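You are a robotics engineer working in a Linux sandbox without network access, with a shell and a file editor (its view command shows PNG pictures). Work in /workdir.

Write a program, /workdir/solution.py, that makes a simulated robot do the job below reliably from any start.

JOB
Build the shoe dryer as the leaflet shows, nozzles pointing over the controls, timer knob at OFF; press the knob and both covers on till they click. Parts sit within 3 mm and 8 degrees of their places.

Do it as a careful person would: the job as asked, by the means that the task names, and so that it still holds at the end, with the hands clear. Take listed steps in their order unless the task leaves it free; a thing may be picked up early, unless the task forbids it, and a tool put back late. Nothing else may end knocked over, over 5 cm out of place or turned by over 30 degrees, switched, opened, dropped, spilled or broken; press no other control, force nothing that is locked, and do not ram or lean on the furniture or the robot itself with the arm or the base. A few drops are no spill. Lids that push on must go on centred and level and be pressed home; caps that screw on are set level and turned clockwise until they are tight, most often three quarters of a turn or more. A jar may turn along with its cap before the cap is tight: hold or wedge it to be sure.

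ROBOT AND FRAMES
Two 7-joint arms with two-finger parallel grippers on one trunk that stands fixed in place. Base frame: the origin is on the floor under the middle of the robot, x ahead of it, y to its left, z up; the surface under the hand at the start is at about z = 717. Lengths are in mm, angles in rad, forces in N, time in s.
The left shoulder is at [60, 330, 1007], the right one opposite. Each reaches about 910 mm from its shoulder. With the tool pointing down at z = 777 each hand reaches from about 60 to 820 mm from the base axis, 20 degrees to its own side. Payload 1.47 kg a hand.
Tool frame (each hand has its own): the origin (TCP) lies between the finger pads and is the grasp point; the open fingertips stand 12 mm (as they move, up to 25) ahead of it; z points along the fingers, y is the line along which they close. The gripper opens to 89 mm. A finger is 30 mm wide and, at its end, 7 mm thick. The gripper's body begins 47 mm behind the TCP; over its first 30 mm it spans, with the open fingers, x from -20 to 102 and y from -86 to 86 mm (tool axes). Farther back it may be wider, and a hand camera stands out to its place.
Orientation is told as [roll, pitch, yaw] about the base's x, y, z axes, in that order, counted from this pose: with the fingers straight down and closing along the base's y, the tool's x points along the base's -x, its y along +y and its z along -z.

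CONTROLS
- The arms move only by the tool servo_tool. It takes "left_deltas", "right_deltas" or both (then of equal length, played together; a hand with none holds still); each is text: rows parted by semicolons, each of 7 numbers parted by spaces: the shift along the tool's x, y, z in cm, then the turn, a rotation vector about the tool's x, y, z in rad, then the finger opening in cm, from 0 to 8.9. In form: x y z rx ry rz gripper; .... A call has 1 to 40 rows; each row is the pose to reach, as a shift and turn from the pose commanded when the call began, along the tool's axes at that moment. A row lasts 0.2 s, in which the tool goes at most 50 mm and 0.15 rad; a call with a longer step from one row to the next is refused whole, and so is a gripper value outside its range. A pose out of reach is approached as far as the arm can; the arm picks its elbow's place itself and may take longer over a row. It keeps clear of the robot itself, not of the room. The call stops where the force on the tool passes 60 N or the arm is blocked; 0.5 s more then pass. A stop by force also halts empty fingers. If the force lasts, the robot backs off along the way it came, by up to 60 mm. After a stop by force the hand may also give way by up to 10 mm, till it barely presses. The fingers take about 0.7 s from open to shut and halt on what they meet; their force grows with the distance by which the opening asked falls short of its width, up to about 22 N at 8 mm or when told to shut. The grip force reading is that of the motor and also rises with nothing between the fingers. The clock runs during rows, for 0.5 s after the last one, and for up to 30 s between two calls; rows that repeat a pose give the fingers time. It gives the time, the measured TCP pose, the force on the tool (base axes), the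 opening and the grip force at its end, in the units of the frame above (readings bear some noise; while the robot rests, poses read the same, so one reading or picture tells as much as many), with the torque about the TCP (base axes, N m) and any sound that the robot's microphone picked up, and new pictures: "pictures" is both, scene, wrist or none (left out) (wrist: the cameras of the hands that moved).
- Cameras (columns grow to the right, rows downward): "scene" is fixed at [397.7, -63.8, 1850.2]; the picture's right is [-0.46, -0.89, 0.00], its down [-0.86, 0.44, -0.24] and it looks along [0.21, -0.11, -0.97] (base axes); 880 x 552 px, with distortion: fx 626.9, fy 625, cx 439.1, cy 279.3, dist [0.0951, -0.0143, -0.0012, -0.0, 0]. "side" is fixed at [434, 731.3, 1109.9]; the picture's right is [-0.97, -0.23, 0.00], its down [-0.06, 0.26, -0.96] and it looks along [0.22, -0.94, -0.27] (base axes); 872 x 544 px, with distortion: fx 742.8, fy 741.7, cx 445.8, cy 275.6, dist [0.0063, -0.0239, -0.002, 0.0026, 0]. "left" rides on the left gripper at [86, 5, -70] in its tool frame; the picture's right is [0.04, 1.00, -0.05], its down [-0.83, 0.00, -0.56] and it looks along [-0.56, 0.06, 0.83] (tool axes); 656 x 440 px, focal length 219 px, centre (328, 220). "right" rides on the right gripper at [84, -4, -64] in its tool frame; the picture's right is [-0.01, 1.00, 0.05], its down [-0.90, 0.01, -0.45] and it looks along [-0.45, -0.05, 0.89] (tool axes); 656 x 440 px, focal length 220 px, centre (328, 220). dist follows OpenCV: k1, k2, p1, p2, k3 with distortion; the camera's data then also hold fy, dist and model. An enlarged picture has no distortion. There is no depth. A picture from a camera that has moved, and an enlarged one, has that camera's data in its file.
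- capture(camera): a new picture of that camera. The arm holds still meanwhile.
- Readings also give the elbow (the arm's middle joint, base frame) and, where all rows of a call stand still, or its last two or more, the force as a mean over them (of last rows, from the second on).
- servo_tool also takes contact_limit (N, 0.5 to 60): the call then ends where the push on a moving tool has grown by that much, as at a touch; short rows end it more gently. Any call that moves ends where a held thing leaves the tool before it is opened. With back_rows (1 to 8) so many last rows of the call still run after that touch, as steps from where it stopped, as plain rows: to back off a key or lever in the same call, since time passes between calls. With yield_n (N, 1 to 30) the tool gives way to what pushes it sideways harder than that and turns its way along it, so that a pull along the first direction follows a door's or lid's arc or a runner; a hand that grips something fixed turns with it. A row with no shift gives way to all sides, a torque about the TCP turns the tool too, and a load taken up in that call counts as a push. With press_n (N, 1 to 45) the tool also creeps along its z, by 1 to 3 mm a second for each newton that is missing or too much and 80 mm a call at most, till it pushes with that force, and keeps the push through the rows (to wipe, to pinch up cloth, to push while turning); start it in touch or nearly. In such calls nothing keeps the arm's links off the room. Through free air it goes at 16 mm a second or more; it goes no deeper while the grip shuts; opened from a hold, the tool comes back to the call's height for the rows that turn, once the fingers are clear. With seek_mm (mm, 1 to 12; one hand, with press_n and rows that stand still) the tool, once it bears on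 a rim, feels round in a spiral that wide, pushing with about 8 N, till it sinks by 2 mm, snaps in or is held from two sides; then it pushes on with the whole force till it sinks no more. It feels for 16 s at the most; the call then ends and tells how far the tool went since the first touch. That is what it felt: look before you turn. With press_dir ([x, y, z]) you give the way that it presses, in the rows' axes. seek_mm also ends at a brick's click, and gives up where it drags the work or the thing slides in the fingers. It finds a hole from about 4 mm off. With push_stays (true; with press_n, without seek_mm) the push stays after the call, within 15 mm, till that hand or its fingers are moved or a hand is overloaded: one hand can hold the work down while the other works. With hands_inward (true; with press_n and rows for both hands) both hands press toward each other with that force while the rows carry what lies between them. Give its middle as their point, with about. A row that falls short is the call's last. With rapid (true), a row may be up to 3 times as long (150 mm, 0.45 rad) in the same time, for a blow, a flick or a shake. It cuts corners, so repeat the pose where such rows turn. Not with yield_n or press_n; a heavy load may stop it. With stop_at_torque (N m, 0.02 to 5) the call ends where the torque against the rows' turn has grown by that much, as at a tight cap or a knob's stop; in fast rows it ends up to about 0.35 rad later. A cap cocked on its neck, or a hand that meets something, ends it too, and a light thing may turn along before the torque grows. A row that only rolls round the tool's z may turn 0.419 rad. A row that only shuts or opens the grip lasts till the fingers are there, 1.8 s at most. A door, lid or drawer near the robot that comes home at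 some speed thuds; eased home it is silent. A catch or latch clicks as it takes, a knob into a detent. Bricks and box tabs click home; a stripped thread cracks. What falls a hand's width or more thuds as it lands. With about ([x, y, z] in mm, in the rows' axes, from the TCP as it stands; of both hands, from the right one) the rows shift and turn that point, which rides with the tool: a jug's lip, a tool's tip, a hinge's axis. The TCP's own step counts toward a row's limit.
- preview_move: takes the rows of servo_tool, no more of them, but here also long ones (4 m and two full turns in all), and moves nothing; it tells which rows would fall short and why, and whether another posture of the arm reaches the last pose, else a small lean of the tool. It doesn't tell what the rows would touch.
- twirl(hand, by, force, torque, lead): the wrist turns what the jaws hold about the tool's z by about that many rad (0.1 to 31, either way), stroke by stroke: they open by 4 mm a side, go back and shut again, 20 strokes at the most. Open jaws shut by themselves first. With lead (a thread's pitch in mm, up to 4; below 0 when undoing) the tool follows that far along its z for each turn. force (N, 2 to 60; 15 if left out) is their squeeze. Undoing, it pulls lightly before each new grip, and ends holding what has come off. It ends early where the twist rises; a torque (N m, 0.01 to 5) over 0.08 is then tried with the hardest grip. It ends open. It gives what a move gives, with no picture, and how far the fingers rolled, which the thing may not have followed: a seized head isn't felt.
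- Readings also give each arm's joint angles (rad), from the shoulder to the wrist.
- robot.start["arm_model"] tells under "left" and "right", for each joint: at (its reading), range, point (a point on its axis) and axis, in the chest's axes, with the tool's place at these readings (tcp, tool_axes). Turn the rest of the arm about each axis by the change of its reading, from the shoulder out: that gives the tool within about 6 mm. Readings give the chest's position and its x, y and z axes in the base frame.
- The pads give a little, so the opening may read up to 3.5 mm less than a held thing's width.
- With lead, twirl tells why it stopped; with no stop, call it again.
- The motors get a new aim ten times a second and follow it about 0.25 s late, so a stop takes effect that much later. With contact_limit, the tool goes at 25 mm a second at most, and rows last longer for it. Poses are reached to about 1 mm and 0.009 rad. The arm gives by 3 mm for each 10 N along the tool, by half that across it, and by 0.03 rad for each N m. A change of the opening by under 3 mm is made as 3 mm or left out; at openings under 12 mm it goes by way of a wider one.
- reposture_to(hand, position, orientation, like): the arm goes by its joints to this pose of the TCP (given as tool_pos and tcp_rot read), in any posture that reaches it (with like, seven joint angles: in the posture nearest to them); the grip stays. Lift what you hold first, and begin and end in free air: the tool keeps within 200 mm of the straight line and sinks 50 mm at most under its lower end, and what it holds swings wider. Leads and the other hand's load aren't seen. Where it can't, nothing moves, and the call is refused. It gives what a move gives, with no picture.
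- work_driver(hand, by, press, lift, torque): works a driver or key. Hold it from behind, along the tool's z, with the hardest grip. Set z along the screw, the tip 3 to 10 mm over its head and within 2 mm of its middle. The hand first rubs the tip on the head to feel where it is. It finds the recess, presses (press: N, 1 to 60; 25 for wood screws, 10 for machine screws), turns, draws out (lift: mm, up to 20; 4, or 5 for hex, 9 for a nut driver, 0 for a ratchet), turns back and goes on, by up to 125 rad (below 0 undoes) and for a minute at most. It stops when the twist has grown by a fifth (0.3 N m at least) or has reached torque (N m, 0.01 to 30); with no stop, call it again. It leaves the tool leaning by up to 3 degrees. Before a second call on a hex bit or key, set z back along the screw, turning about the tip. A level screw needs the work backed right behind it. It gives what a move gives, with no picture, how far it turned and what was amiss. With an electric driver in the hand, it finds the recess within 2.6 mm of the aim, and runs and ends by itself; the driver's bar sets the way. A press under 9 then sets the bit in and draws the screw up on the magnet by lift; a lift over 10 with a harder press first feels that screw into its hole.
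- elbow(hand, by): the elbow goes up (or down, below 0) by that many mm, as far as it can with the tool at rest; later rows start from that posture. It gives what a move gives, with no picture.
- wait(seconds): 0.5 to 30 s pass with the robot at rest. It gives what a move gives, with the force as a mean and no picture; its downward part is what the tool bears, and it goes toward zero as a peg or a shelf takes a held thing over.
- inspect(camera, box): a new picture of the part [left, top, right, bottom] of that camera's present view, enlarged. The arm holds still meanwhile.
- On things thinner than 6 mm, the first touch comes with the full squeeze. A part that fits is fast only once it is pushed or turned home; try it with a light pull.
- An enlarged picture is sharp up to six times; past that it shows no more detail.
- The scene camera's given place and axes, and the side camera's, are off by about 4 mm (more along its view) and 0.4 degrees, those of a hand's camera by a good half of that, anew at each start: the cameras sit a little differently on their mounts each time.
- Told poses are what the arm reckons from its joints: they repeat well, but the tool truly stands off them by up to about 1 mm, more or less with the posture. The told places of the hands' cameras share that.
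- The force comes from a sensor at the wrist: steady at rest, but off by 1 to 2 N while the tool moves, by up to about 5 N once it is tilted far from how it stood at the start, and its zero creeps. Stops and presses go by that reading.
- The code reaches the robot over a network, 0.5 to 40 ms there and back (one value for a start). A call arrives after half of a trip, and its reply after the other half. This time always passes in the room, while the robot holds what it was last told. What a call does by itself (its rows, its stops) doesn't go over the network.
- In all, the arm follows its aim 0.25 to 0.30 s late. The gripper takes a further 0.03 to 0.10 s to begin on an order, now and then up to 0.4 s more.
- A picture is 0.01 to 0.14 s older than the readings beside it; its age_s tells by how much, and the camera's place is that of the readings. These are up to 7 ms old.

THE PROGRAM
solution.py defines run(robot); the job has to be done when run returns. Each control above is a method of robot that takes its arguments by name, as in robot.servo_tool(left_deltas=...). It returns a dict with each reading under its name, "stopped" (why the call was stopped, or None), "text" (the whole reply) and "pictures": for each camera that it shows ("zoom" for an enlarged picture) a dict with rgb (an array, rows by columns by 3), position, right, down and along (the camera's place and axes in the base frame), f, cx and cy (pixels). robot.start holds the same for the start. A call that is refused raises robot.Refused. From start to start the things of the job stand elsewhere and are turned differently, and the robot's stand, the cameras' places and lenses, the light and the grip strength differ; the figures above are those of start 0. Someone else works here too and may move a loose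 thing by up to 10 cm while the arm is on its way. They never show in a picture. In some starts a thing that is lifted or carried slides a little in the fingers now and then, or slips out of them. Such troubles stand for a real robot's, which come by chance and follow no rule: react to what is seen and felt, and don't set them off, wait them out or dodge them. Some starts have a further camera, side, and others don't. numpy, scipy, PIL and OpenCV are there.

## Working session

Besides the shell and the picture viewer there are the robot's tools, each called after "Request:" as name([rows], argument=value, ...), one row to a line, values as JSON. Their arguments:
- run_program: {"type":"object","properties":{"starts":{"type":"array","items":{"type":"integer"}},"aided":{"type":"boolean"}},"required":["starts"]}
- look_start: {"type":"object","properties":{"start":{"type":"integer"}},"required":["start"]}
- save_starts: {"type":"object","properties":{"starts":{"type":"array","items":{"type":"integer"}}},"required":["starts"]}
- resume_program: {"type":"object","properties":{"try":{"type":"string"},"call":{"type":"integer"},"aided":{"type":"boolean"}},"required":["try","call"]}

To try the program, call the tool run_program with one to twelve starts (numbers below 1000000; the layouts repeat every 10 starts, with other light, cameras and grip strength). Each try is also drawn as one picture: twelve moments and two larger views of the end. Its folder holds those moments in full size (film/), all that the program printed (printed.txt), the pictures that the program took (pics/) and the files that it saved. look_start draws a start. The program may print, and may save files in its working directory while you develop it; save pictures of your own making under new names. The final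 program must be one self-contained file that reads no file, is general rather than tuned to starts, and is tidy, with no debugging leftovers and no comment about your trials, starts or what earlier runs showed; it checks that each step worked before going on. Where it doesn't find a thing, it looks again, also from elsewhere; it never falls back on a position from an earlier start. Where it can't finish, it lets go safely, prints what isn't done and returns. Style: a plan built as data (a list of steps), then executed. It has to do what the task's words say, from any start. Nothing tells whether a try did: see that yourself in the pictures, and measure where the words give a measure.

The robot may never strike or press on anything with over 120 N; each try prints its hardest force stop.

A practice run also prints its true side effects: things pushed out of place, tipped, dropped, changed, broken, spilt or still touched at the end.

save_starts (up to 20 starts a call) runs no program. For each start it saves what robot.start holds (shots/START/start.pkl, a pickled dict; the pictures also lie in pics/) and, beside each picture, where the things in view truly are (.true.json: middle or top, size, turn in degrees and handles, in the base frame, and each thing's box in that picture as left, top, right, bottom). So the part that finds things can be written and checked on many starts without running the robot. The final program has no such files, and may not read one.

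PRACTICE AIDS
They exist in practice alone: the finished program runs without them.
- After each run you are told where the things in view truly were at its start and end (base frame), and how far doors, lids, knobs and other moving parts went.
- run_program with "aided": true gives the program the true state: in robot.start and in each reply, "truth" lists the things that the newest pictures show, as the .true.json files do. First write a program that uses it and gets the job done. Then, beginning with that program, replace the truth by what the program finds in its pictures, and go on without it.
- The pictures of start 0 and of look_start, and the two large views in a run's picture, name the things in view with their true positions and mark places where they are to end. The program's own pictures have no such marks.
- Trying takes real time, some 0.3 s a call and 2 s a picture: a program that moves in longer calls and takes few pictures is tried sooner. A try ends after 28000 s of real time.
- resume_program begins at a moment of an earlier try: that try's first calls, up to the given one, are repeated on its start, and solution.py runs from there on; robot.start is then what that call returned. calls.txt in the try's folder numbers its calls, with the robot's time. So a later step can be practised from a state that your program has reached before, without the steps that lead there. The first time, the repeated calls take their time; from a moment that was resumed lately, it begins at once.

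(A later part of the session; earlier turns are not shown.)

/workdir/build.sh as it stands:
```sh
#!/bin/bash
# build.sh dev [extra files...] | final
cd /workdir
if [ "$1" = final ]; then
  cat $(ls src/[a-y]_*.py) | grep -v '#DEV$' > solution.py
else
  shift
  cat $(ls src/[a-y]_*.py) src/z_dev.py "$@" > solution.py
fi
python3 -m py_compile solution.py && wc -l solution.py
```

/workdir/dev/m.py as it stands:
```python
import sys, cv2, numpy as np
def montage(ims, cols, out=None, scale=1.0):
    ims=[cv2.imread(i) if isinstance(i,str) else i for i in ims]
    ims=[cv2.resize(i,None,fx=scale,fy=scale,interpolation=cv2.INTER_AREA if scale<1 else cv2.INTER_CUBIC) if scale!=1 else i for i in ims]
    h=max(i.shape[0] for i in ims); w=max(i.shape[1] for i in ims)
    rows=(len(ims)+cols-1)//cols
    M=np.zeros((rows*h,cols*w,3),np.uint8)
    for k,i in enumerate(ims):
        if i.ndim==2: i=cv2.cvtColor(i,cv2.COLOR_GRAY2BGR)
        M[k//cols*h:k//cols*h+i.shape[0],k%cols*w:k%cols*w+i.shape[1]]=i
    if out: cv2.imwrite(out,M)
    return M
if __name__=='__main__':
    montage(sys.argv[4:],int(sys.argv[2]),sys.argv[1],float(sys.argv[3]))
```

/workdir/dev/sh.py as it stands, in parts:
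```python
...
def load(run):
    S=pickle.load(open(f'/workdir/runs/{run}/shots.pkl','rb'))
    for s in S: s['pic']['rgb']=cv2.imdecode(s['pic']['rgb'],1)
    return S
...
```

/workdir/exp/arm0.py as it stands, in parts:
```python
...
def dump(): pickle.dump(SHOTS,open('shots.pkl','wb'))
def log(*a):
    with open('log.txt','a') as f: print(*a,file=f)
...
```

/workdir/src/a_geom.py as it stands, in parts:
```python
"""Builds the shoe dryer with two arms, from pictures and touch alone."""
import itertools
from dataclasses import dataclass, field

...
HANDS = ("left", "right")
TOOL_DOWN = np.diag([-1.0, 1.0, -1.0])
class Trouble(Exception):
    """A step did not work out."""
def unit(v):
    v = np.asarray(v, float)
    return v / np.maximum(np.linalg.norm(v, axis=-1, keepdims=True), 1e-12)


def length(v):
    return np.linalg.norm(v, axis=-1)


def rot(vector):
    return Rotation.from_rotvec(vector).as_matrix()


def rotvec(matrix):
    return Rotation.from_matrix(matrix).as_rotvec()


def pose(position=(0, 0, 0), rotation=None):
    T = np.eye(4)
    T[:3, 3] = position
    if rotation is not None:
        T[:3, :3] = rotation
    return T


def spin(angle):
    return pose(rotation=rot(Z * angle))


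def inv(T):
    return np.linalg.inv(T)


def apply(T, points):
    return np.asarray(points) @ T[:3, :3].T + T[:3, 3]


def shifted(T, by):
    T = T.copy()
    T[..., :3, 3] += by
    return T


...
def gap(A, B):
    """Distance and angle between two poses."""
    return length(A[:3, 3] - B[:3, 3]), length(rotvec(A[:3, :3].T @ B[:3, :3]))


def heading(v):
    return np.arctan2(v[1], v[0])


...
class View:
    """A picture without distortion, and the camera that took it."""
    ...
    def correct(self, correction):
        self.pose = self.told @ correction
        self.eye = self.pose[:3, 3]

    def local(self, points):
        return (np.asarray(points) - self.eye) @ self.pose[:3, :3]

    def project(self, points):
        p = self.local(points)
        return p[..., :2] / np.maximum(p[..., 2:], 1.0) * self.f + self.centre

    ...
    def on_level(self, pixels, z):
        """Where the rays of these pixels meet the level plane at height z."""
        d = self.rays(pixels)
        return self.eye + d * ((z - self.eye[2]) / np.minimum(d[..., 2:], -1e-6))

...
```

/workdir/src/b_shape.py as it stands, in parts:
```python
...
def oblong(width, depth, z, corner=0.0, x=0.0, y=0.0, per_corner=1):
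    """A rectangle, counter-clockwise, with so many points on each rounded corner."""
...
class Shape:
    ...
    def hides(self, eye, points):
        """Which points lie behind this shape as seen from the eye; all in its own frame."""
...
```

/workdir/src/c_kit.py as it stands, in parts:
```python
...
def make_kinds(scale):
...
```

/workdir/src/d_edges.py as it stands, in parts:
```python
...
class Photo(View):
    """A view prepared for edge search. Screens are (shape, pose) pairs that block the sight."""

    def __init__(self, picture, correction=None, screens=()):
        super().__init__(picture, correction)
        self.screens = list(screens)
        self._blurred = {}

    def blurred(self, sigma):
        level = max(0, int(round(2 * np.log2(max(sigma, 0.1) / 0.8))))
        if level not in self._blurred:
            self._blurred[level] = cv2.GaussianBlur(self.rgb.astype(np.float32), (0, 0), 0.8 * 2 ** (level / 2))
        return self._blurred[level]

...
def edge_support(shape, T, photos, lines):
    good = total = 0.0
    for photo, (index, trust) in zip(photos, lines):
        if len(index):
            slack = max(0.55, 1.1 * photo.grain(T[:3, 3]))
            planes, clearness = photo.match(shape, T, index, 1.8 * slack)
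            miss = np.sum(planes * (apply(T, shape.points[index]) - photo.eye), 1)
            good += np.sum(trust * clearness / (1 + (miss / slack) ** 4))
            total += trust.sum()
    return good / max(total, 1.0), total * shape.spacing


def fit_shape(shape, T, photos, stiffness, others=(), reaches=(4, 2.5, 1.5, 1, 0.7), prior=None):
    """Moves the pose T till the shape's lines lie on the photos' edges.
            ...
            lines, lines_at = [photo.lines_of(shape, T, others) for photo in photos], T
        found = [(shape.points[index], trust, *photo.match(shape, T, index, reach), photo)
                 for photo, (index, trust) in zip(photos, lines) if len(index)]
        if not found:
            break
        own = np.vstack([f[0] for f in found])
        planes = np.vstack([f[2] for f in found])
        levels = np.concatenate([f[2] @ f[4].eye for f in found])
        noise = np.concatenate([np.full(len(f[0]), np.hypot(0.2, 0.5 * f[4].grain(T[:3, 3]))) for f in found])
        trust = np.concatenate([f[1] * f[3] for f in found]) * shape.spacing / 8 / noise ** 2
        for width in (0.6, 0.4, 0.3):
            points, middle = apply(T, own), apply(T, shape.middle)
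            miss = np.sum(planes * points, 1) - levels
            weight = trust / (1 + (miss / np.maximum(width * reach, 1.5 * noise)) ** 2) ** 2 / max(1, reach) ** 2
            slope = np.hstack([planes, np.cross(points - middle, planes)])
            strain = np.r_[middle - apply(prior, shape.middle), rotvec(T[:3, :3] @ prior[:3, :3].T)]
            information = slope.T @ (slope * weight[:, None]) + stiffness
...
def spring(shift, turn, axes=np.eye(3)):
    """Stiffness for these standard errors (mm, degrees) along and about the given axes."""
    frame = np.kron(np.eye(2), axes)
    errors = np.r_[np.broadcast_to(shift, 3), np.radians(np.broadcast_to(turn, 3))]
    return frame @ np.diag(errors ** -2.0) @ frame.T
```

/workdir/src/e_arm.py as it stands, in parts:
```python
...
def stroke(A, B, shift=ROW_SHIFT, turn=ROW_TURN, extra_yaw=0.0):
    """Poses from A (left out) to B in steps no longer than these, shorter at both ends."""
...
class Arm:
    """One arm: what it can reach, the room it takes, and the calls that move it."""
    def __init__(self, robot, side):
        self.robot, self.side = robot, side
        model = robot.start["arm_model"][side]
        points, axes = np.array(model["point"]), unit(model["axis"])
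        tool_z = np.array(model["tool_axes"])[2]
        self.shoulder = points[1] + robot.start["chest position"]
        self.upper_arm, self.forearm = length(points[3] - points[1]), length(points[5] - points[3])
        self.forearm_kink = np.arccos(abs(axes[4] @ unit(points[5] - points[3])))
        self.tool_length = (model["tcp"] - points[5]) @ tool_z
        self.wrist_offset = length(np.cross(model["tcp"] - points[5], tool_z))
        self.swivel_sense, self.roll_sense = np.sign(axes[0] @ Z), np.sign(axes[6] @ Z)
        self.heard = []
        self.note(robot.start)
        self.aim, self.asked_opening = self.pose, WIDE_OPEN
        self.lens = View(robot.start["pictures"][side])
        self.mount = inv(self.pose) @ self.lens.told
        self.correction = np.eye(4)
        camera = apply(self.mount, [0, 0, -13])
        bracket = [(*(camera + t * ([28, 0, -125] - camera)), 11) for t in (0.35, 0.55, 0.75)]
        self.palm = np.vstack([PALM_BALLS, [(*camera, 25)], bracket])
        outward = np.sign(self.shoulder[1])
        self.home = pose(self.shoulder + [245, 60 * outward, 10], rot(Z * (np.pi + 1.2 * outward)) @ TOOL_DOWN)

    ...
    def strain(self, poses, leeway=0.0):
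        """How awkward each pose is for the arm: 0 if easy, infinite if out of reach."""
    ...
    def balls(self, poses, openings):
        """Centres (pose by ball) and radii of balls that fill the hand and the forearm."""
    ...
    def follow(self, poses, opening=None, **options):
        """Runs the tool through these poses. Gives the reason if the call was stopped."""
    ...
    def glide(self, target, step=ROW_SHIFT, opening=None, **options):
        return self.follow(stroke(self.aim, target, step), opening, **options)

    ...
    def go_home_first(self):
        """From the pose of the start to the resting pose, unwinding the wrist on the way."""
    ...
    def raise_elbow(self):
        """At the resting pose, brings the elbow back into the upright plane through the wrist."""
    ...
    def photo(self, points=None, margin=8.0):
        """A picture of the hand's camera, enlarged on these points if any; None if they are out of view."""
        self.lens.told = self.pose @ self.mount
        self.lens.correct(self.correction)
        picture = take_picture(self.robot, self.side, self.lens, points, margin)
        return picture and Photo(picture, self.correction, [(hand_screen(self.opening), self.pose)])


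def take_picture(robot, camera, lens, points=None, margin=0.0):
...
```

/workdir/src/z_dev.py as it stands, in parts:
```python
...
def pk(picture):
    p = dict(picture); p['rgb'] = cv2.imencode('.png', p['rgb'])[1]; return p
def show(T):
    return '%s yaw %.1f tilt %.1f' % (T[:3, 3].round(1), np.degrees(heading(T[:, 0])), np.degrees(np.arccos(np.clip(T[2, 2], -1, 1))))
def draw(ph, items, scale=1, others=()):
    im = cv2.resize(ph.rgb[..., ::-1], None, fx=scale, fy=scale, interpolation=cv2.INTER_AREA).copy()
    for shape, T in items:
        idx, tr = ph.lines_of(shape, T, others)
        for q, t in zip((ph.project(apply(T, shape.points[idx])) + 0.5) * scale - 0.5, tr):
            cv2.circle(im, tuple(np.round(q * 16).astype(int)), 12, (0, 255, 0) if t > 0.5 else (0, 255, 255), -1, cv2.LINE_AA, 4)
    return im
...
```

```bash
cd /workdir && cat > src/f_scene.py <<'EOF'


# ======================================================================================
# The view from above: the board and the dryer's base
# ======================================================================================

def hues(rgb, white):
    """Redness, blueness and lightness of each pixel, as logarithms against this white."""
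    r, g, b = np.moveaxis(np.log((rgb + 4.0) / (np.asarray(white, np.float32) + 4.0)), -1, 0)
    return r - g, b - g, (r + g + b) / 3


def disc(diameter):
    size = 2 * int(diameter / 2) + 1
    return cv2.getStructuringElement(cv2.MORPH_ELLIPSE, (size, size))


def largest_patch(mask, what):
    count, labels, stats, _ = cv2.connectedComponentsWithStats(mask.astype(np.uint8))
    if count < 2:
        raise Trouble(f"the {what} is not in sight")
    return labels == 1 + np.argmax(stats[1:, cv2.CC_STAT_AREA])


def pixels_of(mask):
    return np.argwhere(mask)[:, ::-1]


def outline_mask(view, points):
    """The pixels inside the convex outline of these points."""
    mask = np.zeros(view.size[::-1], np.uint8)
    outline = cv2.convexHull(np.clip(view.project(points), -2e4, 2e4).round().astype(np.int32))
    return cv2.fillConvexPoly(mask, outline, 1).astype(bool)


@dataclass
class Slab:
    """A level rectangle: its pose, with x along it and y away from the robot, and its half sizes."""
    pose: np.ndarray
    half: np.ndarray

    @classmethod
    def over(cls, points):
        """The rectangle that these evenly spread points of a level plane fill best."""
        def sides(angle):
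            found, sharpness = [], 0.0
            for values in (points @ rot(Z * angle))[:, :2].T:
                counts, bins = np.histogram(values, np.arange(values.min() - 12, values.max() + 12))
                counts = ndimage.gaussian_filter1d(counts.astype(float), 2.0)
                found.append(bins[np.flatnonzero(counts > 0.3 * counts.max())[[0, -1]]] + 0.5)
                sharpness += np.sum(np.diff(counts) ** 2)
            return sharpness, np.array(found)

        angle = heading(np.linalg.eigh(np.cov(points[:, :2].T))[1][:, 1])
        for step in (0.025, 0.003):
            angle = max(angle + step * np.arange(-8, 9), key=lambda a: sides(a)[0])
        angle += np.pi * (rot(Z * angle)[:, 1] @ points.mean(0) < 0)
        found = sides(angle)[1]
        return cls(spin(angle) @ pose([*found.mean(1), points[0, 2]]), np.ptp(found, axis=1) / 2)

    @property
    def z(self):
        return self.pose[2, 3]

    def corners(self, margin=0.0, height=0.0):
        return apply(self.pose, oblong(*2 * (self.half + margin), height))

    def beyond(self, points):
        """How far these points lie outside the rectangle, along it and across it."""
        return np.abs(apply(inv(self.pose), points)[..., :2]) - self.half


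def find_board(view, z):
    rgb = cv2.GaussianBlur(view.rgb.astype(np.float32), (0, 0), 0.8)
    red, blue, _ = hues(rgb, np.median(rgb, (0, 1)))
    warm = largest_patch((red - blue > 0.3) & (blue < -0.1), "board")
    wood = np.hypot(red - np.median(red[warm]), blue - np.median(blue[warm])) < 0.4 * np.median((red - blue)[warm])
    whole = largest_patch(cv2.morphologyEx(wood.astype(np.uint8), cv2.MORPH_CLOSE, disc(9)), "board")
    return Slab.over(view.on_level(pixels_of(wood & whole), z))


def find_base(photo, board, shape):
    """The base is the large white patch on the board; its edges tell which way round it stands."""
    rgb = photo.blurred(0.8)
    red, blue, light = hues(rgb, np.median(rgb, (0, 1)))
    over_board = outline_mask(photo, board.corners(25, BASE_HEIGHT))
    plain = over_board & (np.hypot(red, blue) < 0.2)
    white = ndimage.binary_fill_holes(plain & (light > np.percentile(light[plain], 85) - 0.25))
    grain = photo.grain(board.pose[:3, 3])
    patch = largest_patch(cv2.morphologyEx(white.astype(np.uint8), cv2.MORPH_OPEN, disc(40 / grain)), "base")
    top = Slab.over(photo.on_level(pixels_of(patch), board.z + BASE_HEIGHT))
    fits = [fit_shape(shape, top.pose @ spin(angle) @ pose(Y * aside), [photo], spring(30, (0.1, 0.1, 10)),
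                      reaches=(9, 6, 4, 4, 3, 2)) for angle in (0, np.pi) for aside in (0, 7)]
    best = max(fits, key=lambda fit: fit.support)
    if best.support < 0.5:
        raise Trouble("the base is not in sight")
    log('base in scene', [round(f.support, 2) for f in fits], show(best.pose))  #DEV
    return pose(photo.on_level(photo.project(best.pose[:3, 3]), top.z), best.pose[:3, :3])


def mosaic(robot, camera, lens, points, zoom):
    """One enlarged picture of the region round these points, put together from several."""
    wanted = outline_mask(lens, points)
    left, top, width, height = cv2.boundingRect(wanted.astype(np.uint8))
    counts = np.ceil(np.array([width, height]) / (lens.size / zoom - 8)).astype(int)
    matrix = np.diag([zoom * lens.f, zoom * lens.f, 1.0])
    matrix[:2, 2] = zoom * (lens.centre - [left, top])
    size = (int(zoom * width), int(zoom * height))
    whole, weights = np.zeros((*size[::-1], 3), np.float32), np.full(size[::-1], 1e-6, np.float32)
    columns = np.linspace(left, left + width, counts[0] + 1).astype(int)
    rows = np.linspace(top, top + height, counts[1] + 1).astype(int)
    for (x0, x1), (y0, y1) in itertools.product(zip(columns, columns[1:]), zip(rows, rows[1:])):
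        if wanted[y0:y1, x0:x1].mean() > 0.02:
            frame = np.clip([x0 - 4, y0 - 4, x1 + 4, y1 + 4], 0, np.tile(lens.size, 2))
            tile = View(robot.inspect(camera=camera, box=frame.tolist())["pictures"]["zoom"])
            own = np.array([[tile.f, 0, tile.centre[0]], [0, tile.f, tile.centre[1]], [0, 0, 1]])
            warp = matrix @ lens.told[:3, :3].T @ tile.told[:3, :3] @ inv(own)
            inward = np.minimum.outer(*(np.minimum(np.arange(n), np.arange(n)[::-1]) for n in tile.size[::-1]))
            weight = cv2.warpPerspective(inward.astype(np.float32), warp, size)
            whole += weight[..., None] * cv2.warpPerspective(tile.rgb, warp, size, flags=cv2.INTER_CUBIC)
            weights += weight
    right, down, along, position = lens.told[:3].T
    return {"rgb": whole / weights[..., None] + 0.5, "position": position, "right": right, "down": down, "along": along,
            "f": matrix[0, 0], "cx": matrix[0, 2] + 0.5, "cy": matrix[1, 2] + 0.5}
EOF
cat > dev/all.py <<'EOF'
import sys,glob,json,time,pickle; sys.path.insert(0,'/workdir/dev')
from m import montage
for _f in sorted(glob.glob('/workdir/src/*.py')): exec(compile(open(_f).read(),_f,'exec'))
LOGFILE=None
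def start(i): return pickle.load(open(f'/workdir/shots/{i}/start.pkl','rb'))
def unpk(p):
    p=dict(p); p['rgb']=cv2.imdecode(p['rgb'],1); return p
EOF
python3 - <<'EOF'
exec(open('/workdir/dev/all.py').read())
K=make_kinds(1.0); ims=[]
for i in range(20):
    s=start(i); ph=Photo(s['pictures']['scene']); t=time.time()
    b=find_board(ph,725); 
    try: T=find_base(ph,b,K['base'].shape)
    except Trouble as e: print(i,e); continue
    sp=apply(T,[[*p,0] for p in SPIGOTS])
    print(i,show(b.pose),b.half*2,'base rel',show(inv(b.pose)@T),'dR',length(sp[:,:2]-[60,-330]).round(),'dL',length(sp[:,:2]-[60,330]).round(),'%.1f'%(time.time()-t))
    im=draw(ph,[(K['base'].shape,T)]); cv2.polylines(im,[ph.project(b.corners()).astype(np.int32)],True,(0,0,255)); ims.append(im)
montage(ims[:12],3,'/workdir/v/a.png',0.6)
EOF
```

```text
   0 base in scene [np.float64(0.88), np.float64(0.88), np.float64(0.5), np.float64(0.5)] [ 747.  -226.2  775. ] yaw -103.4 tilt 0.0
0 [ 682.3 -209.4  725. ] yaw -103.4 tilt 0.0 [811. 330.] base rel [ 1.8 68.4 45.7] yaw -0.1 tilt 0.0 dR [774. 743. 717. 698.] dL [879. 904. 933. 967.] 0.3
   0 base in scene [np.float64(0.85), np.float64(0.85), np.float64(0.47), np.float64(0.47)] [759.4  88.1 776.4] yaw -85.1 tilt 0.0
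1 [693.3  81.6 725. ] yaw -85.0 tilt 0.0 [815. 333.] base rel [ 1.  68.2 45.7] yaw -0.1 tilt 0.0 dR [898. 864. 834. 809.] dL [740. 762. 790. 823.] 0.3
   1 base in scene [np.float64(0.88), np.float64(0.88), np.float64(0.52), np.float64(0.27)] [801.6 -24.  713.3] yaw -80.2 tilt 0.0
2 [716.7 -49.4 725. ] yaw -80.2 tilt 0.0 [769. 309.] base rel [ 0.1 64.4 45.7] yaw 0.0 tilt 0.0 dR [840. 820. 805. 797.] dL [781. 818. 859. 904.] 0.3
   1 base in scene [np.float64(0.86), np.float64(0.55), np.float64(0.5), np.float64(0.5)] [ 747.5 -149.3  775.8] yaw -99.2 tilt 0.0
3 [ 682.3 -139.1  725. ] yaw -99.1 tilt 0.0 [813. 330.] base rel [-0.5 67.6 45.7] yaw -0.0 tilt 0.0 dR [793. 760. 732. 711.] dL [833. 858. 887. 922.] 0.3
   1 base in scene [np.float64(0.87), np.float64(0.87), np.float64(0.5), np.float64(0.5)] [776.9  14.  788.5] yaw -82.9 tilt 0.0
4 [715.    4.1 725. ] yaw -82.8 tilt 0.0 [823. 333.] base rel [ 0.5 70.4 45.7] yaw -0.1 tilt 0.0 dR [874. 847. 826. 810.] dL [775. 805. 841. 880.] 0.3
5 the base is not in sight
   2 base in scene [np.float64(0.89), np.float64(0.89), np.float64(0.53), np.float64(0.34)] [779.2   4.1 741.9] yaw -86.4 tilt 0.0
6 [702.   -5.4 725. ] yaw -86.4 tilt 0.0 [789. 318.] base rel [-1.  66.8 45.7] yaw -0.0 tilt 0.0 dR [858. 828. 803. 784.] dL [770. 798. 830. 868.] 0.3
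   2 base in scene [np.float64(0.87), np.float64(0.38), np.float64(0.49), np.float64(0.49)] [ 690.2 -382.7  822.9] yaw -122.4 tilt 0.0
7 [ 638.6 -362.6  725. ] yaw -122.3 tilt 0.0 [842. 344.] base rel [ 1.9 70.9 45.7] yaw -0.1 tilt 0.0 dR [725. 690. 660. 637.] dL [ 981.  996. 1016. 1040.] 0.3
   2 base in scene [np.float64(0.85), np.float64(0.35), np.float64(0.48), np.float64(0.35)] [784.1 -14.8 717.9] yaw -86.6 tilt 0.0
8 [720.2 -22.4 725. ] yaw -86.6 tilt 0.0 [772. 314.] base rel [-0.4 63.  45.7] yaw 0.0 tilt 0.0 dR [862. 834. 810. 793.] dL [790. 818. 851. 889.] 0.3
   3 base in scene [np.float64(0.88), np.float64(0.88), np.float64(0.5), np.float64(0.29)] [759.6 163.9 740.4] yaw -78.5 tilt 0.0
9 [683.2 157.4 725. ] yaw -78.5 tilt 0.0 [787. 319.] base rel [ 0.3 66.4 45.7] yaw 0.1 tilt 0.0 dR [932. 899. 870. 847.] dL [704. 726. 754. 788.] 0.3
   3 base in scene [np.float64(0.86), np.float64(0.86), np.float64(0.49), np.float64(0.28)] [ 744.6 -245.3  774.3] yaw -103.4 tilt 0.0
10 [ 678.8 -230.3  725. ] yaw -103.5 tilt 0.0 [810. 327.] base rel [-0.  68.7 45.7] yaw 0.0 tilt 0.0 dR [767. 737. 713. 696.] dL [887. 913. 944. 979.] 0.3
   3 base in scene [np.float64(0.82), np.float64(0.82), np.float64(0.47), np.float64(0.47)] [764.3  88.6 767.9] yaw -85.4 tilt 0.0
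11 [695.1  80.9 725. ] yaw -85.4 tilt 0.0 [806. 327.] base rel [-1.5 68.5 45.7] yaw 0.0 tilt 0.0 dR [901. 866. 836. 811.] dL [742. 764. 791. 824.] 0.3
   4 base in scene [np.float64(0.87), np.float64(0.87), np.float64(0.51), np.float64(0.28)] [806.  -19.5 715.1] yaw -80.0 tilt 0.0
12 [724.9 -43.6 725. ] yaw -80.0 tilt 0.0 [770. 311.] base rel [-1.  64.1 45.7] yaw -0.0 tilt 0.0 dR [850. 830. 815. 807.] dL [785. 822. 863. 907.] 0.3
   4 base in scene [np.float64(0.86), np.float64(0.54), np.float64(0.51), np.float64(0.51)] [ 734.3 -142.2  775.9] yaw -98.7 tilt 0.0
13 [ 668.9 -131.8  725. ] yaw -98.8 tilt 0.0 [814. 330.] base rel [-0.1 67.6 45.7] yaw 0.1 tilt 0.0 dR [782. 749. 721. 699.] dL [817. 842. 872. 907.] 0.2
   4 base in scene [np.float64(0.86), np.float64(0.87), np.float64(0.49), np.float64(0.27)] [784.7  12.4 793.5] yaw -82.6 tilt 0.0
14 [723.2   3.4 725. ] yaw -82.6 tilt 0.0 [826. 336.] base rel [-1.1 69.8 45.7] yaw -0.0 tilt 0.0 dR [880. 854. 833. 818.] dL [782. 812. 847. 886.] 0.3
   4 base in scene [np.float64(0.87), np.float64(0.87), np.float64(0.49), np.float64(0.26)] [752.9 178.7 747.3] yaw -80.2 tilt 0.0
15 [680.8 165.2 725. ] yaw -80.2 tilt 0.0 [793. 321.] base rel [-0.3 65.3 45.7] yaw 0.1 tilt 0.0 dR [935. 900. 869. 844.] dL [703. 723. 749. 781.] 0.3
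   5 base in scene [np.float64(0.9), np.float64(0.9), np.float64(0.52), np.float64(0.28)] [780.1   9.4 723.6] yaw -86.0 tilt 0.0
16 [695.2  -3.1 725. ] yaw -85.9 tilt 0.0 [776. 313.] base rel [-0.3 65.8 45.7] yaw -0.1 tilt 0.0 dR [852. 822. 797. 778.] dL [761. 789. 823. 861.] 0.3
   5 base in scene [np.float64(0.86), np.float64(0.51), np.float64(0.48), np.float64(0.48)] [ 686.4 -364.6  810.9] yaw -122.4 tilt 0.0
17 [ 644.1 -324.   725. ] yaw -122.4 tilt 0.0 [792. 339.] base rel [24.1 71.7 45.7] yaw 0.0 tilt 0.0 dR [720. 682. 651. 626.] dL [ 964.  978.  997. 1021.] 0.3
   5 base in scene [np.float64(0.88), np.float64(0.44), np.float64(0.49), np.float64(0.28)] [781.8 -10.4 716.2] yaw -86.9 tilt 0.0
18 [702.3 -16.4 725. ] yaw -86.9 tilt 0.0 [771. 312.] base rel [ 0.6 64.3 45.7] yaw 0.1 tilt 0.0 dR [850. 821. 796. 777.] dL [773. 801. 834. 872.] 0.3
   6 base in scene [np.float64(0.81), np.float64(0.81), np.float64(0.46), np.float64(0.46)] [760.2 184.4 738.1] yaw -78.5 tilt 0.0
19 [684.8 161.5 725. ] yaw -78.6 tilt 0.0 [791. 321.] base rel [-0.5 66.3 45.7] yaw 0.1 tilt 0.0 dR [936. 902. 874. 850.] dL [705. 727. 754. 788.] 0.3
```

```bash
cd /workdir && python3 - <<'EOF'
import re
p='src/f_scene.py'; s=open(p).read()
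s=s.replace('''        return np.abs(apply(inv(self.pose), points)[..., :2]) - self.half
''','''        return np.abs(apply(inv(self.pose), points)[..., :2]) - self.half

    def distance(self, points):
        """How far these points are from the block under the rectangle; below 0 inside it."""
        outside = np.concatenate([self.beyond(points), points[..., 2:] - self.z], -1)
        return length(np.maximum(outside, 0)) + np.minimum(outside.max(-1), 0)
''')
open(p,'w').write(s)
p='src/e_arm.py'; s=open(p).read()
s=s.replace('''self.home = pose(self.shoulder + [245, 60 * outward, 10], rot(Z * (np.pi + 1.2 * outward)) @ TOOL_DOWN)''','''self.home = pose(self.shoulder + [240, 0, 10], rot(Z * (np.pi - 1.2 * outward)) @ TOOL_DOWN)''')
open(p,'w').write(s)
p='src/d_edges.py'; s=open(p).read()
s=s.replace('''    def __init__(self, picture, correction=None, screens=()):
        super().__init__(picture, correction)
        self.screens = list(screens)
        self._blurred = {}
''','''    def __init__(self, picture, correction=None, screens=(), error=0.2):
        super().__init__(picture, correction)
        self.screens, self.error = list(screens), error
        self._blurred = {}

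    def crop(self, points, margin=0.0, grain=0.0):
        """The part round these points, with pixels of at least this size; None if it is out of view."""
        points = points[self.local(points)[:, 2] > 20]
        if not len(points):
            return None
        own = self.grain(points.mean(0))
        pixels = self.project(points)
        low, high = np.clip([pixels.min(0) - margin / own, pixels.max(0) + margin / own], 0, self.size).astype(int)
        shrink = min(1.0, own / max(grain, 1e-6))
        if (high - low).min() * shrink < 12:
            return None
        part = copy.copy(self)
        part.rgb = cv2.resize(self.rgb[low[1]:high[1], low[0]:high[0]], None, None, shrink, shrink, cv2.INTER_AREA)
        part.f, part.centre = self.f * shrink, (self.centre - low + 0.5) * shrink - 0.5
        part.size, part._blurred = np.array(part.rgb.shape[1::-1]), {}
        return part
''')
s=s.replace("np.hypot(0.2, 0.5 * f[4].grain(T[:3, 3]))","np.hypot(f[4].error, 0.5 * f[4].grain(T[:3, 3]))")
s=s.replace("slack = max(0.55, 1.1 * photo.grain(T[:3, 3]))","slack = max(0.55, 1.1 * photo.grain(T[:3, 3]), photo.error)")
open(p,'w').write(s)
p='src/a_geom.py'; s=open(p).read()
s=s.replace("import itertools\n","import copy\nimport itertools\n")
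open(p,'w').write(s)
EOF
cat > src/h_room.py <<'EOF'


# ======================================================================================
# What stands where, and the ways between
# ======================================================================================

class Bench:
    """What is known of the work place."""

    def __init__(self, arms, board):
        self.arms, self.board = arms, board
        self.things, self.base, self.deck = [], None, None
        self.unexplored = []                    # slabs under which anything may stand
        self.clutter = np.zeros((0, 3))         # points of things that are no part of the job

    @property
    def table(self):
        return self.board.z - BOARD_THICKNESS

    def floor(self, point):
        """The height of what a thing would lie on at this place."""
        return max([self.table] + [slab.z for slab in (self.board, self.deck) if slab.beyond(point).max() < 0])

    def known(self, but=()):
        return [thing for thing in self.things if thing.pose is not None and thing not in but]

    def bodies(self, but=()):
        return [thing.body for thing in self.known(but)]


class Room:
    """What one arm has to keep clear of."""

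    def __init__(self, bench, arm, but=()):
        self.bench, self.arm = bench, arm
        self.slabs = [slab for slab in (bench.board, bench.deck, *bench.unexplored) if slab]
        clouds = [apply(T, shape.cloud) for shape, T in bench.bodies(but)]
        self.trees = [(cKDTree(points, balanced_tree=False), margin)
                      for points, margin in ((np.vstack([np.zeros((0, 3)), *clouds]), 0), (bench.clutter, 12)) if len(points)]
        other = next(a for a in bench.arms if a is not arm)
        centres, radii = other.balls(other.home[None], 30)
        self.trees.append((cKDTree(centres[0, radii > 10]), 55))
        self.along = bench.board.pose[:3, 0]
        surely_free = np.vstack([bench.board.corners(150)] + [a.home[:3, 3] + 110 * BALL for a in bench.arms]
                                + [thing.middle + 85 * BALL for thing in bench.known()]) @ self.along
        self.walls = surely_free.min(), surely_free.max()

    def clearance(self, centres, radii, enough=14.0):
        """The free space round each ball, up to enough."""
        radii = np.broadcast_to(radii, centres.shape[:-1])
        along = centres @ self.along
        free = np.min([centres[..., 2] - self.bench.table, along - self.walls[0], self.walls[1] - along,
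                       *(slab.distance(centres) for slab in self.slabs)], 0)
        for tree, margin in self.trees:
            near = length(np.clip(centres, tree.mins, tree.maxes) - centres) < radii + margin + enough
            for group in (near & (radii <= 15), near & (radii > 15)):
                if group.any():
                    found = tree.query(centres[group], distance_upper_bound=radii[group].max() + margin + enough)[0]
                    free[group] = np.minimum(free[group], found - margin)
        return np.minimum(free - radii, enough)

    def hand_clearance(self, poses, openings):
        centres, radii = self.arm.balls(poses, openings)
        return self.clearance(centres, radii).min(1)

    def route(self, start, goal, opening, load=None):
        """Tool poses along a low, clear way; None if there is none. The load is points in the tool frame."""
        ends = np.array([start[:3, 3], goal[:3, 3]])
        inward = unit((self.arm.shoulder - ends) * [1, 1, 0])
        spare = np.maximum(length((ends - self.arm.shoulder)[:, :2]) - 480, 0)
        lowest = ends[:, 2].min()
        detours = sorted(itertools.product((0, 25, 50, 80, 115, 155, 200, 260), (0, 35, 80, 140, 220)),
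                         key=lambda detour: detour[0] + 0.7 * detour[1])
        for margin, (rise, pull) in itertools.product((12, 4), detours):
            stops = [start, *(shifted(end, way * min(pull, most) + Z * max(0, lowest + rise - end[2, 3]))
                              for end, way, most in zip((start, goal), inward, spare)), goal]
            for laps in (0, 1, -1):
                legs = list(zip(stops, stops[1:], (0, 2 * np.pi * laps, 0)))
                poses = np.vstack([stroke(A, B, 14, 0.1, extra) for A, B, extra in legs])
                from_ends = length(poses[:, None, :3, 3] - ends)
                if np.isinf(self.arm.strain(poses, leeway=1.0)[2:]).any():
                    continue
                needed = np.clip(0.3 * from_ends.min(1) - 3, -2, margin)
                if all(self.is_clear(poses[part], opening, load, needed[part]) for part in (slice(1, None, 4), slice(None))):
                    return [T for A, B, extra in legs if np.dot(gap(A, B), (1, 100)) + abs(extra) > 0.01
                            for T in stroke(A, B, extra_yaw=extra)] or [goal]
                break
        return None

    def is_clear(self, poses, opening, load, needed):
        if (self.hand_clearance(poses, opening) < needed).any():
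            return False
        if load is None:
            return True
        points = np.einsum("nij,pj->npi", poses[:, :3, :3], load) + poses[:, None, :3, 3]
        return (self.clearance(points, 1.0).min(1) >= needed).all()

    def viewpoints(self, target, distances, opening, bonus):
        """Free tool poses from which the hand's camera sees the target, the best first.

        The bonus rates poses by their lines of sight and their rotations.
        """
        arm = self.arm
        azimuth = heading(target - arm.shoulder)
        leans = [np.zeros(3)] + [-angle * rot(Z * (azimuth + aside))[:, 1]
                                 for angle in (0.3, 0.6) for aside in (-1.6, -0.8, 0, 0.8, 1.6)]
        turns = np.array([rot(lean) @ rot(Z * yaw) @ TOOL_DOWN for lean in leans for yaw in np.arange(12) * np.pi / 6])
        away = np.repeat(distances, len(turns))
        poses = np.tile(np.eye(4), (len(away), 1, 1))
        poses[:, :3, :3] = turns = np.tile(turns, (len(distances), 1, 1))
        sights = turns @ unit([-0.22, 0, 1])
        poses[:, :3, 3] = target - away[:, None] * sights - turns @ arm.mount[:3, 3]
        cost = (arm.strain(poses) + length(poses[:, :3, 3] - arm.aim[:3, 3]) / 400 + away / 150
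                + length(rotvec(turns @ arm.aim[:3, :3].T)) / 2 - bonus(sights, turns))
        bodies = [(shape, inv(T)) for shape, T in self.bench.bodies() if length(apply(T, shape.middle) - target) > 25]
        for k in np.argsort(cost)[:np.isfinite(cost).sum()]:
            eye = target - away[k] * sights[k]
            if self.hand_clearance(poses[k:k + 1], opening)[0] >= 13 and not any(
                    shape.hides(apply(back, eye), apply(back, [target - 15 * sights[k]]))[0] for shape, back in bodies):
                yield poses[k]
EOF
cat > exp/e4.py <<'EOF'

def run(robot):
    D=dict(cal=[],wide=[],near=[]); t=time.time()
    arms=[Arm(robot,s) for s in HANDS]
    for a in arms: a.go_home_first()
    K=make_kinds(1.0)
    pic=take_picture(robot,'scene',None); D['scene']=pk(pic); ph=Photo(pic)
    board=find_board(ph,725); B=find_base(ph,board,K['base'].shape)
    m=mosaic(robot,'scene',ph,board.corners(np.array([200,130])),3); m['rgb']=m['rgb'].astype(np.uint8); D['mosaic']=pk(m)
    log('mosaic',m['rgb'].shape)
    bench=Bench(arms,board); hx,hy=board.half
    bench.unexplored=[Slab(board.pose@pose([0,0,170]),board.half+[300,60]),Slab(board.pose@pose([0,hy+230,300]),np.array([hx+300,200]))]+[Slab(board.pose@pose([s*(hx+170),0,330]),np.array([150,hy+40])) for s in (1,-1)]
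    def visit(arm,target,dist,bonus):
        room=Room(bench,arm)
        for T in itertools.islice(room.viewpoints(target,dist,0,bonus),5):
            way=room.route(arm.aim,T,0)
            if way: arm.follow(way,0); return True
        log('no view',arm.side,target)
    def rec(arm,p): return dict(side=arm.side,pic=pk(p),tool=arm.pose,opening=arm.opening,q=arm.joints)
    try:
        for arm in arms:
            seen=[]
            for k in range(4):
                def bonus(s,R): return 3*np.min([np.minimum(length(rotvec(R@Q.T)),1.5)+2*np.minimum(length(s-u),0.6) for u,Q in seen],0) if seen else 0
                if visit(arm,B[:3,3],[240,280,330,390],bonus):
                    seen.append((arm.pose[:3,:3]@unit([-0.22,0,1]),arm.pose[:3,:3]))
                    arm.lens.told=arm.pose@arm.mount; arm.lens.correct(np.eye(4))
                    D['cal'].append(rec(arm,take_picture(robot,arm.side,arm.lens,apply(B,K['base'].shape.corners),20)))
                    D['wide'].append(rec(arm,take_picture(robot,arm.side,None)))
            for x in (-0.75,0,0.9):
                target=apply(board.pose,[x*hx,-30,0])
                if min(arms,key=lambda a:length(a.shoulder-target)) is not arm: continue
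                if visit(arm,target,[300,340,390,450],lambda s,R:-4*length(R@arm.mount[:3,2]-unit(board.pose[:3,1]+0.5*x*board.pose[:3,0]-1.0*Z))):
                    arm.lens.told=arm.pose@arm.mount; arm.lens.correct(np.eye(4))
                    m=mosaic(robot,arm.side,arm.lens,np.vstack([apply(board.pose,oblong(400,2*hy+80,z,0,x*hx,0)) for z in (0,90)]),2.5); m['rgb']=m['rgb'].astype(np.uint8)
                    D['near'].append(rec(arm,m)); A=arm.aim
                    for d in (0*Z,45*Z,45*Z+45*unit((arm.shoulder-A[:3,3])*[1,1,0]),45*Z-np.sign(x+.01)*50*board.pose[:3,0]):
                        arm.glide(shifted(A,d)); D['wide'].append(rec(arm,take_picture(robot,arm.side,None)))
            way=Room(bench,arm).route(arm.aim,arm.home,0)
            if way: arm.follow(way); arm.raise_elbow()
            else: log('no way home'); break
    finally:
        D['start']={k:(v if k!='pictures' else {c:pk(p) for c,p in v.items()}) for k,v in robot.start.items()}
        pickle.dump(D,open('survey.pkl','wb'))
EOF
./build.sh dev exp/e4.py
```

```text
1181 solution.py
```

Request:
run_program(starts=[4], aided=true)

```text
start 4: the program ran to its end; ended at 108 s after 85 calls; force stops 0; side effects: none; picture: runs/006_start4/film.png
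truly, at the start (base frame, mm): fan wheel middle [562.0, 174.0, 734.0], turned 4.0 degrees; air filter middle [552.0, -111.0, 725.0], turned 82.0 degrees; cedar block middle [835.0, -234.0, 732.0], turned 176.0 degrees; drip cup middle [584.0, 272.0, 727.0], turned -130.0 degrees; long air tube middle [748.0, 229.0, 790.0], turned 97.0 degrees; toe nozzle middle [748.0, 315.0, 734.0], turned -83.0 degrees; drip cup middle [538.0, 360.0, 727.0], turned -117.0 degrees; long air tube middle [660.0, 218.0, 790.0], turned -85.0 degrees; toe nozzle middle [649.0, 344.0, 738.0], turned -39.0 degrees; drip cup middle [636.0, -211.0, 727.0], turned 131.0 degrees; short air tube middle [752.0, -466.0, 724.0], turned -7.0 degrees; toe nozzle middle [874.0, -286.0, 729.0], turned 143.0 degrees; drip cup middle [649.0, -294.0, 727.0], turned 29.0 degrees; short air tube middle [712.0, -480.0, 727.0], turned -93.0 degrees; toe nozzle middle [753.0, -286.0, 732.0], turned 29.0 degrees; intake cover middle [656.0, -80.0, 730.0], turned -165.0 degrees
truly, at the end (base frame, mm): fan wheel middle [562.0, 174.0, 734.0], turned 4.0 degrees; air filter middle [552.0, -111.0, 725.0], turned 82.0 degrees; cedar block middle [835.0, -234.0, 732.0], turned 176.0 degrees; drip cup middle [584.0, 272.0, 727.0], turned -130.0 degrees; long air tube middle [748.0, 229.0, 790.0], turned 97.0 degrees; toe nozzle middle [748.0, 315.0, 734.0], turned -83.0 degrees; drip cup middle [538.0, 360.0, 727.0], turned -117.0 degrees; long air tube middle [660.0, 218.0, 790.0], turned -85.0 degrees; toe nozzle middle [649.0, 344.0, 738.0], turned -39.0 degrees; drip cup middle [636.0, -211.0, 727.0], turned 131.0 degrees; short air tube middle [752.0, -466.0, 724.0], turned -7.0 degrees; toe nozzle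 middle [874.0, -286.0, 729.0], turned 143.0 degrees; drip cup middle [649.0, -294.0, 727.0], turned 29.0 degrees; short air tube middle [712.0, -480.0, 727.0], turned -93.0 degrees; toe nozzle middle [753.0, -286.0, 732.0], turned 29.0 degrees; intake cover middle [656.0, -80.0, 730.0], turned -165.0 degrees
```

```bash
cd /workdir && cut -c1-170 runs/006_start4/log.txt; python3 - <<'EOF'
exec(open('/workdir/dev/all.py').read())
D=pickle.load(open('runs/006_start4/survey.pkl','rb'))
cv2.imwrite('v/a.png',unpk(D['mosaic'])['rgb'][...,::-1])
ims=[unpk(x['pic'])['rgb'][...,::-1] for x in D['cal']]+[cv2.resize(unpk(x['pic'])['rgb'][...,::-1],None,fx=.4,fy=.4) for x in D['near']]+[unpk(x['pic'])['rgb'][...,::-1] for x in D['wide'][3::4]]
montage(ims,4,'v/b.png',0.7)
EOF
```

```text
   3    #2 t=7 l 33  at [ 299.9  330.1 1016.9] err [-0.1  0.   0. ] 0.003 o 29.60 F [-0.1  0.  -0.1] elb 121  ["left joints allow a turn about the tool's z of: [3.665, -5
   4 reposture left [ 0.18 -0.86 -0.12  2.58 -0.1   1.42 -1.08] [-124.   370.  1237.1] [-126.12  331.1  1239.2 ]
   7    #4 t=15 r 31  at [ 300.1 -329.3 1016.8] err [ 0.1  0.6 -0.1] 0.006 o 30.00 F [0.  0.2 0.1] elb 115  ["right joints allow a turn about the tool's z of: [5.934, -3.
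   8 reposture right [ 0.09 -0.85 -0.06  2.58 -0.04  1.42 -1.14] [-125.9 -349.1 1238.8] [-126.51 -329.76 1238.89]
   9 base in scene [np.float64(0.87), np.float64(0.87), np.float64(0.5), np.float64(0.51)] [776.9  14.  788.4] yaw -82.9 tilt 0.0
  14 mosaic (1533, 2088, 3)
  16    #15 t=21 l 15  at [708.4  58.8 961.1] err [-1.  -1.2  0.8] 0.006 o 0.00 F [-0.5  0.5 -0.3] elb 3  ["left joints allow a turn about the tool's z of: [2.618, -4.014
  18    #18 t=25 l 15  at [718.9 102.2 949.3] err [-0.8 -1.   1.4] 0.001 o 0.00 F [-0.4  0.2  0.1] elb 2  ["left joints allow a turn about the tool's z of: [4.189, -2.793
  22    #21 t=31 l 28  at [694.1 -13.9 959.4] err [-1.3 -0.8  1. ] 0.003 o 0.00 F [-0.4  0.  -0.6] elb 7  ["left joints allow a turn about the tool's z of: [1.396, -5.411
  28    #24 t=40 l 40  at [761.9 101.9 959.7] err [-0.9 -1.3  1.5] 0.007 o 0.00 F [-0.7 -0.2  0. ] elb 17  ["left joints allow a turn about the tool's z of: [5.585, -1.22
  33    #27 t=48 l 39  at [616.4 276.9 951. ] err [-0.5 -1.2  1.4] 0.006 o 0.00 F [ 0.3 -0.2 -0.1] elb 5  ["left joints allow a turn about the tool's z of: [0.873, -5.411
  36    #34 t=50 l 2  at [616.6 277.6 950.2] err [-0.3 -0.5  0.6] 0.006 o 0.00 F [ 0.4 -0.2 -0.3] elb 5  ["left joints allow a turn about the tool's z of: [0.873, -5.411]
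  37    #36 t=51 l 3  at [616.7 276.7 995.6] err [-0.2 -1.4  1. ] 0.006 o 0.00 F [ 0.  -0.1 -0.5] elb 4  ["left joints allow a turn about the tool's z of: [0.698, -5.411]
  38    #38 t=52 l 3  at [571.7 281.3 994.3] err [-0.4 -1.  -0.3] 0.005 o 0.00 F [-0.2 -0.3 -0.3] elb 0  ["left joints allow a turn about the tool's z of: [0.698, -5.236]
  39    #40 t=54 l 4  at [622.5 227.5 995. ] err [-0.6 -1.   0.4] 0.005 o 0.00 F [-0.1  0.2 -0.3] elb 7  ["left joints allow a turn about the tool's z of: [0.873, -5.236]
  42    #42 t=57 l 13  at [ 299.5  330.5 1016.6] err [-0.5  0.4 -0.3] 0.008 o 0.00 F [-0.2 -0.1 -0.2] elb 13  ["left joints allow a turn about the tool's z of: [3.665, -5
  44    #43 t=61 r 16  at [711.  -38.4 956.1] err [-0.9  1.1 -0.4] 0.008 o 0.00 F [-0.1  0.3  0. ] elb 13  ["right joints allow a turn about the tool's z of: [4.014, -2.7
  47    #46 t=64 r 15  at [720.3 -77.7 944.1] err [-0.   0.5 -0.3] 0.006 o 0.00 F [ 0.6  0.8 -0.1] elb 13  ["right joints allow a turn about the tool's z of: [2.793, -4.1
  52    #49 t=71 r 28  at [698.   35.2 957.2] err [-0.9  0.3  0.4] 0.006 o 0.00 F [-0.1  0.1 -0.5] elb 13  ["right joints allow a turn about the tool's z of: [5.236, -1.3
  57    #52 t=80 r 40  at [765.6 -74.4 956.8] err [-0.2  0.4  0.1] 0.006 o 0.00 F [0.2 1.2 0.2] elb 8  ["right joints allow a turn about the tool's z of: [1.047, -5.411]"
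  63    #55 t=88 r 40  at [656.8  11.8 947.8] err [-0.1  0.2  0.6] 0.006 o 0.00 F [-0.1  0.4 -0.6] elb 40  ["right joints allow a turn about the tool's z of: [5.585, -1.0
  64    #56 t=89 r 3  at [649.1  18.5 946.3] err [-0.9  1.5 -0.3] 0.005 o 0.00 F [ 0.4  0.6 -0.3] elb 43  ["right joints allow a turn about the tool's z of: [5.934, -0.87
  67    #63 t=91 r 2  at [649.4  18.2 946.8] err [-0.6  1.2  0.2] 0.004 o 0.00 F [ 0.3  0.4 -0.1] elb 43  ["right joints allow a turn about the tool's z of: [5.934, -0.87
  68    #65 t=92 r 3  at [648.7  18.2 992. ] err [-1.3  1.2  0.4] 0.004 o 0.00 F [ 0.2  0.  -0.5] elb 39  ["right joints allow a turn about the tool's z of: [5.76, -0.698
  69    #67 t=93 r 3  at [610.4  -5.6 991.1] err [-0.8  0.2 -0.5] 0.004 o 0.00 F [ 0.2  0.3 -0.2] elb 41  ["right joints allow a turn about the tool's z of: [5.585, -0.87
  71    #69 t=95 r 4  at [642.9  67.1 991.9] err [-0.9  0.5  0.3] 0.002 o 0.00 F [0.2 0.  0. ] elb 31  ["right joints allow a turn about the tool's z of: [5.585, -0.873]"
  73    #71 t=98 r 11  at [ 652.5 -257.4  951.2] err [-0.4  0.3  0.7] 0.008 o 0.00 F [-0.2  0.4 -0.2] elb 18  ["right joints allow a turn about the tool's z of: [5.585, -
  75    #78 t=99 r 2  at [ 652.6 -256.9  951. ] err [-0.3  0.8  0.5] 0.006 o 0.00 F [ 0.   0.4 -0.2] elb 19  ["right joints allow a turn about the tool's z of: [5.585, -0
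  76    #80 t=100 r 3  at [ 652.5 -257.3  996. ] err [-0.4  0.4  0.5] 0.007 o 0.00 F [ 0.2  0.1 -0.3] elb 16  ["right joints allow a turn about the tool's z of: [5.585, -
  77    #82 t=101 r 3  at [ 607.8 -262.9  995.5] err [-0.4  0.2  0. ] 0.008 o 0.00 F [-0.2  0.3 -0.6] elb 7  ["right joints allow a turn about the tool's z of: [5.411, -0
  79    #84 t=103 r 3  at [ 645.7 -208.5  995.4] err [-1.  -0.4 -0.1] 0.006 o 0.00 F [ 0.1  0.2 -0.3] elb 20  ["right joints allow a turn about the tool's z of: [5.585, -
  82    #86 t=108 r 17  at [ 300.1 -330.5 1017.3] err [ 0.1 -0.6  0.4] 0.006 o 0.00 F [ 0.3  0.  -0.1] elb 30  ["right joints allow a turn about the tool's z of: [5.934, 
```

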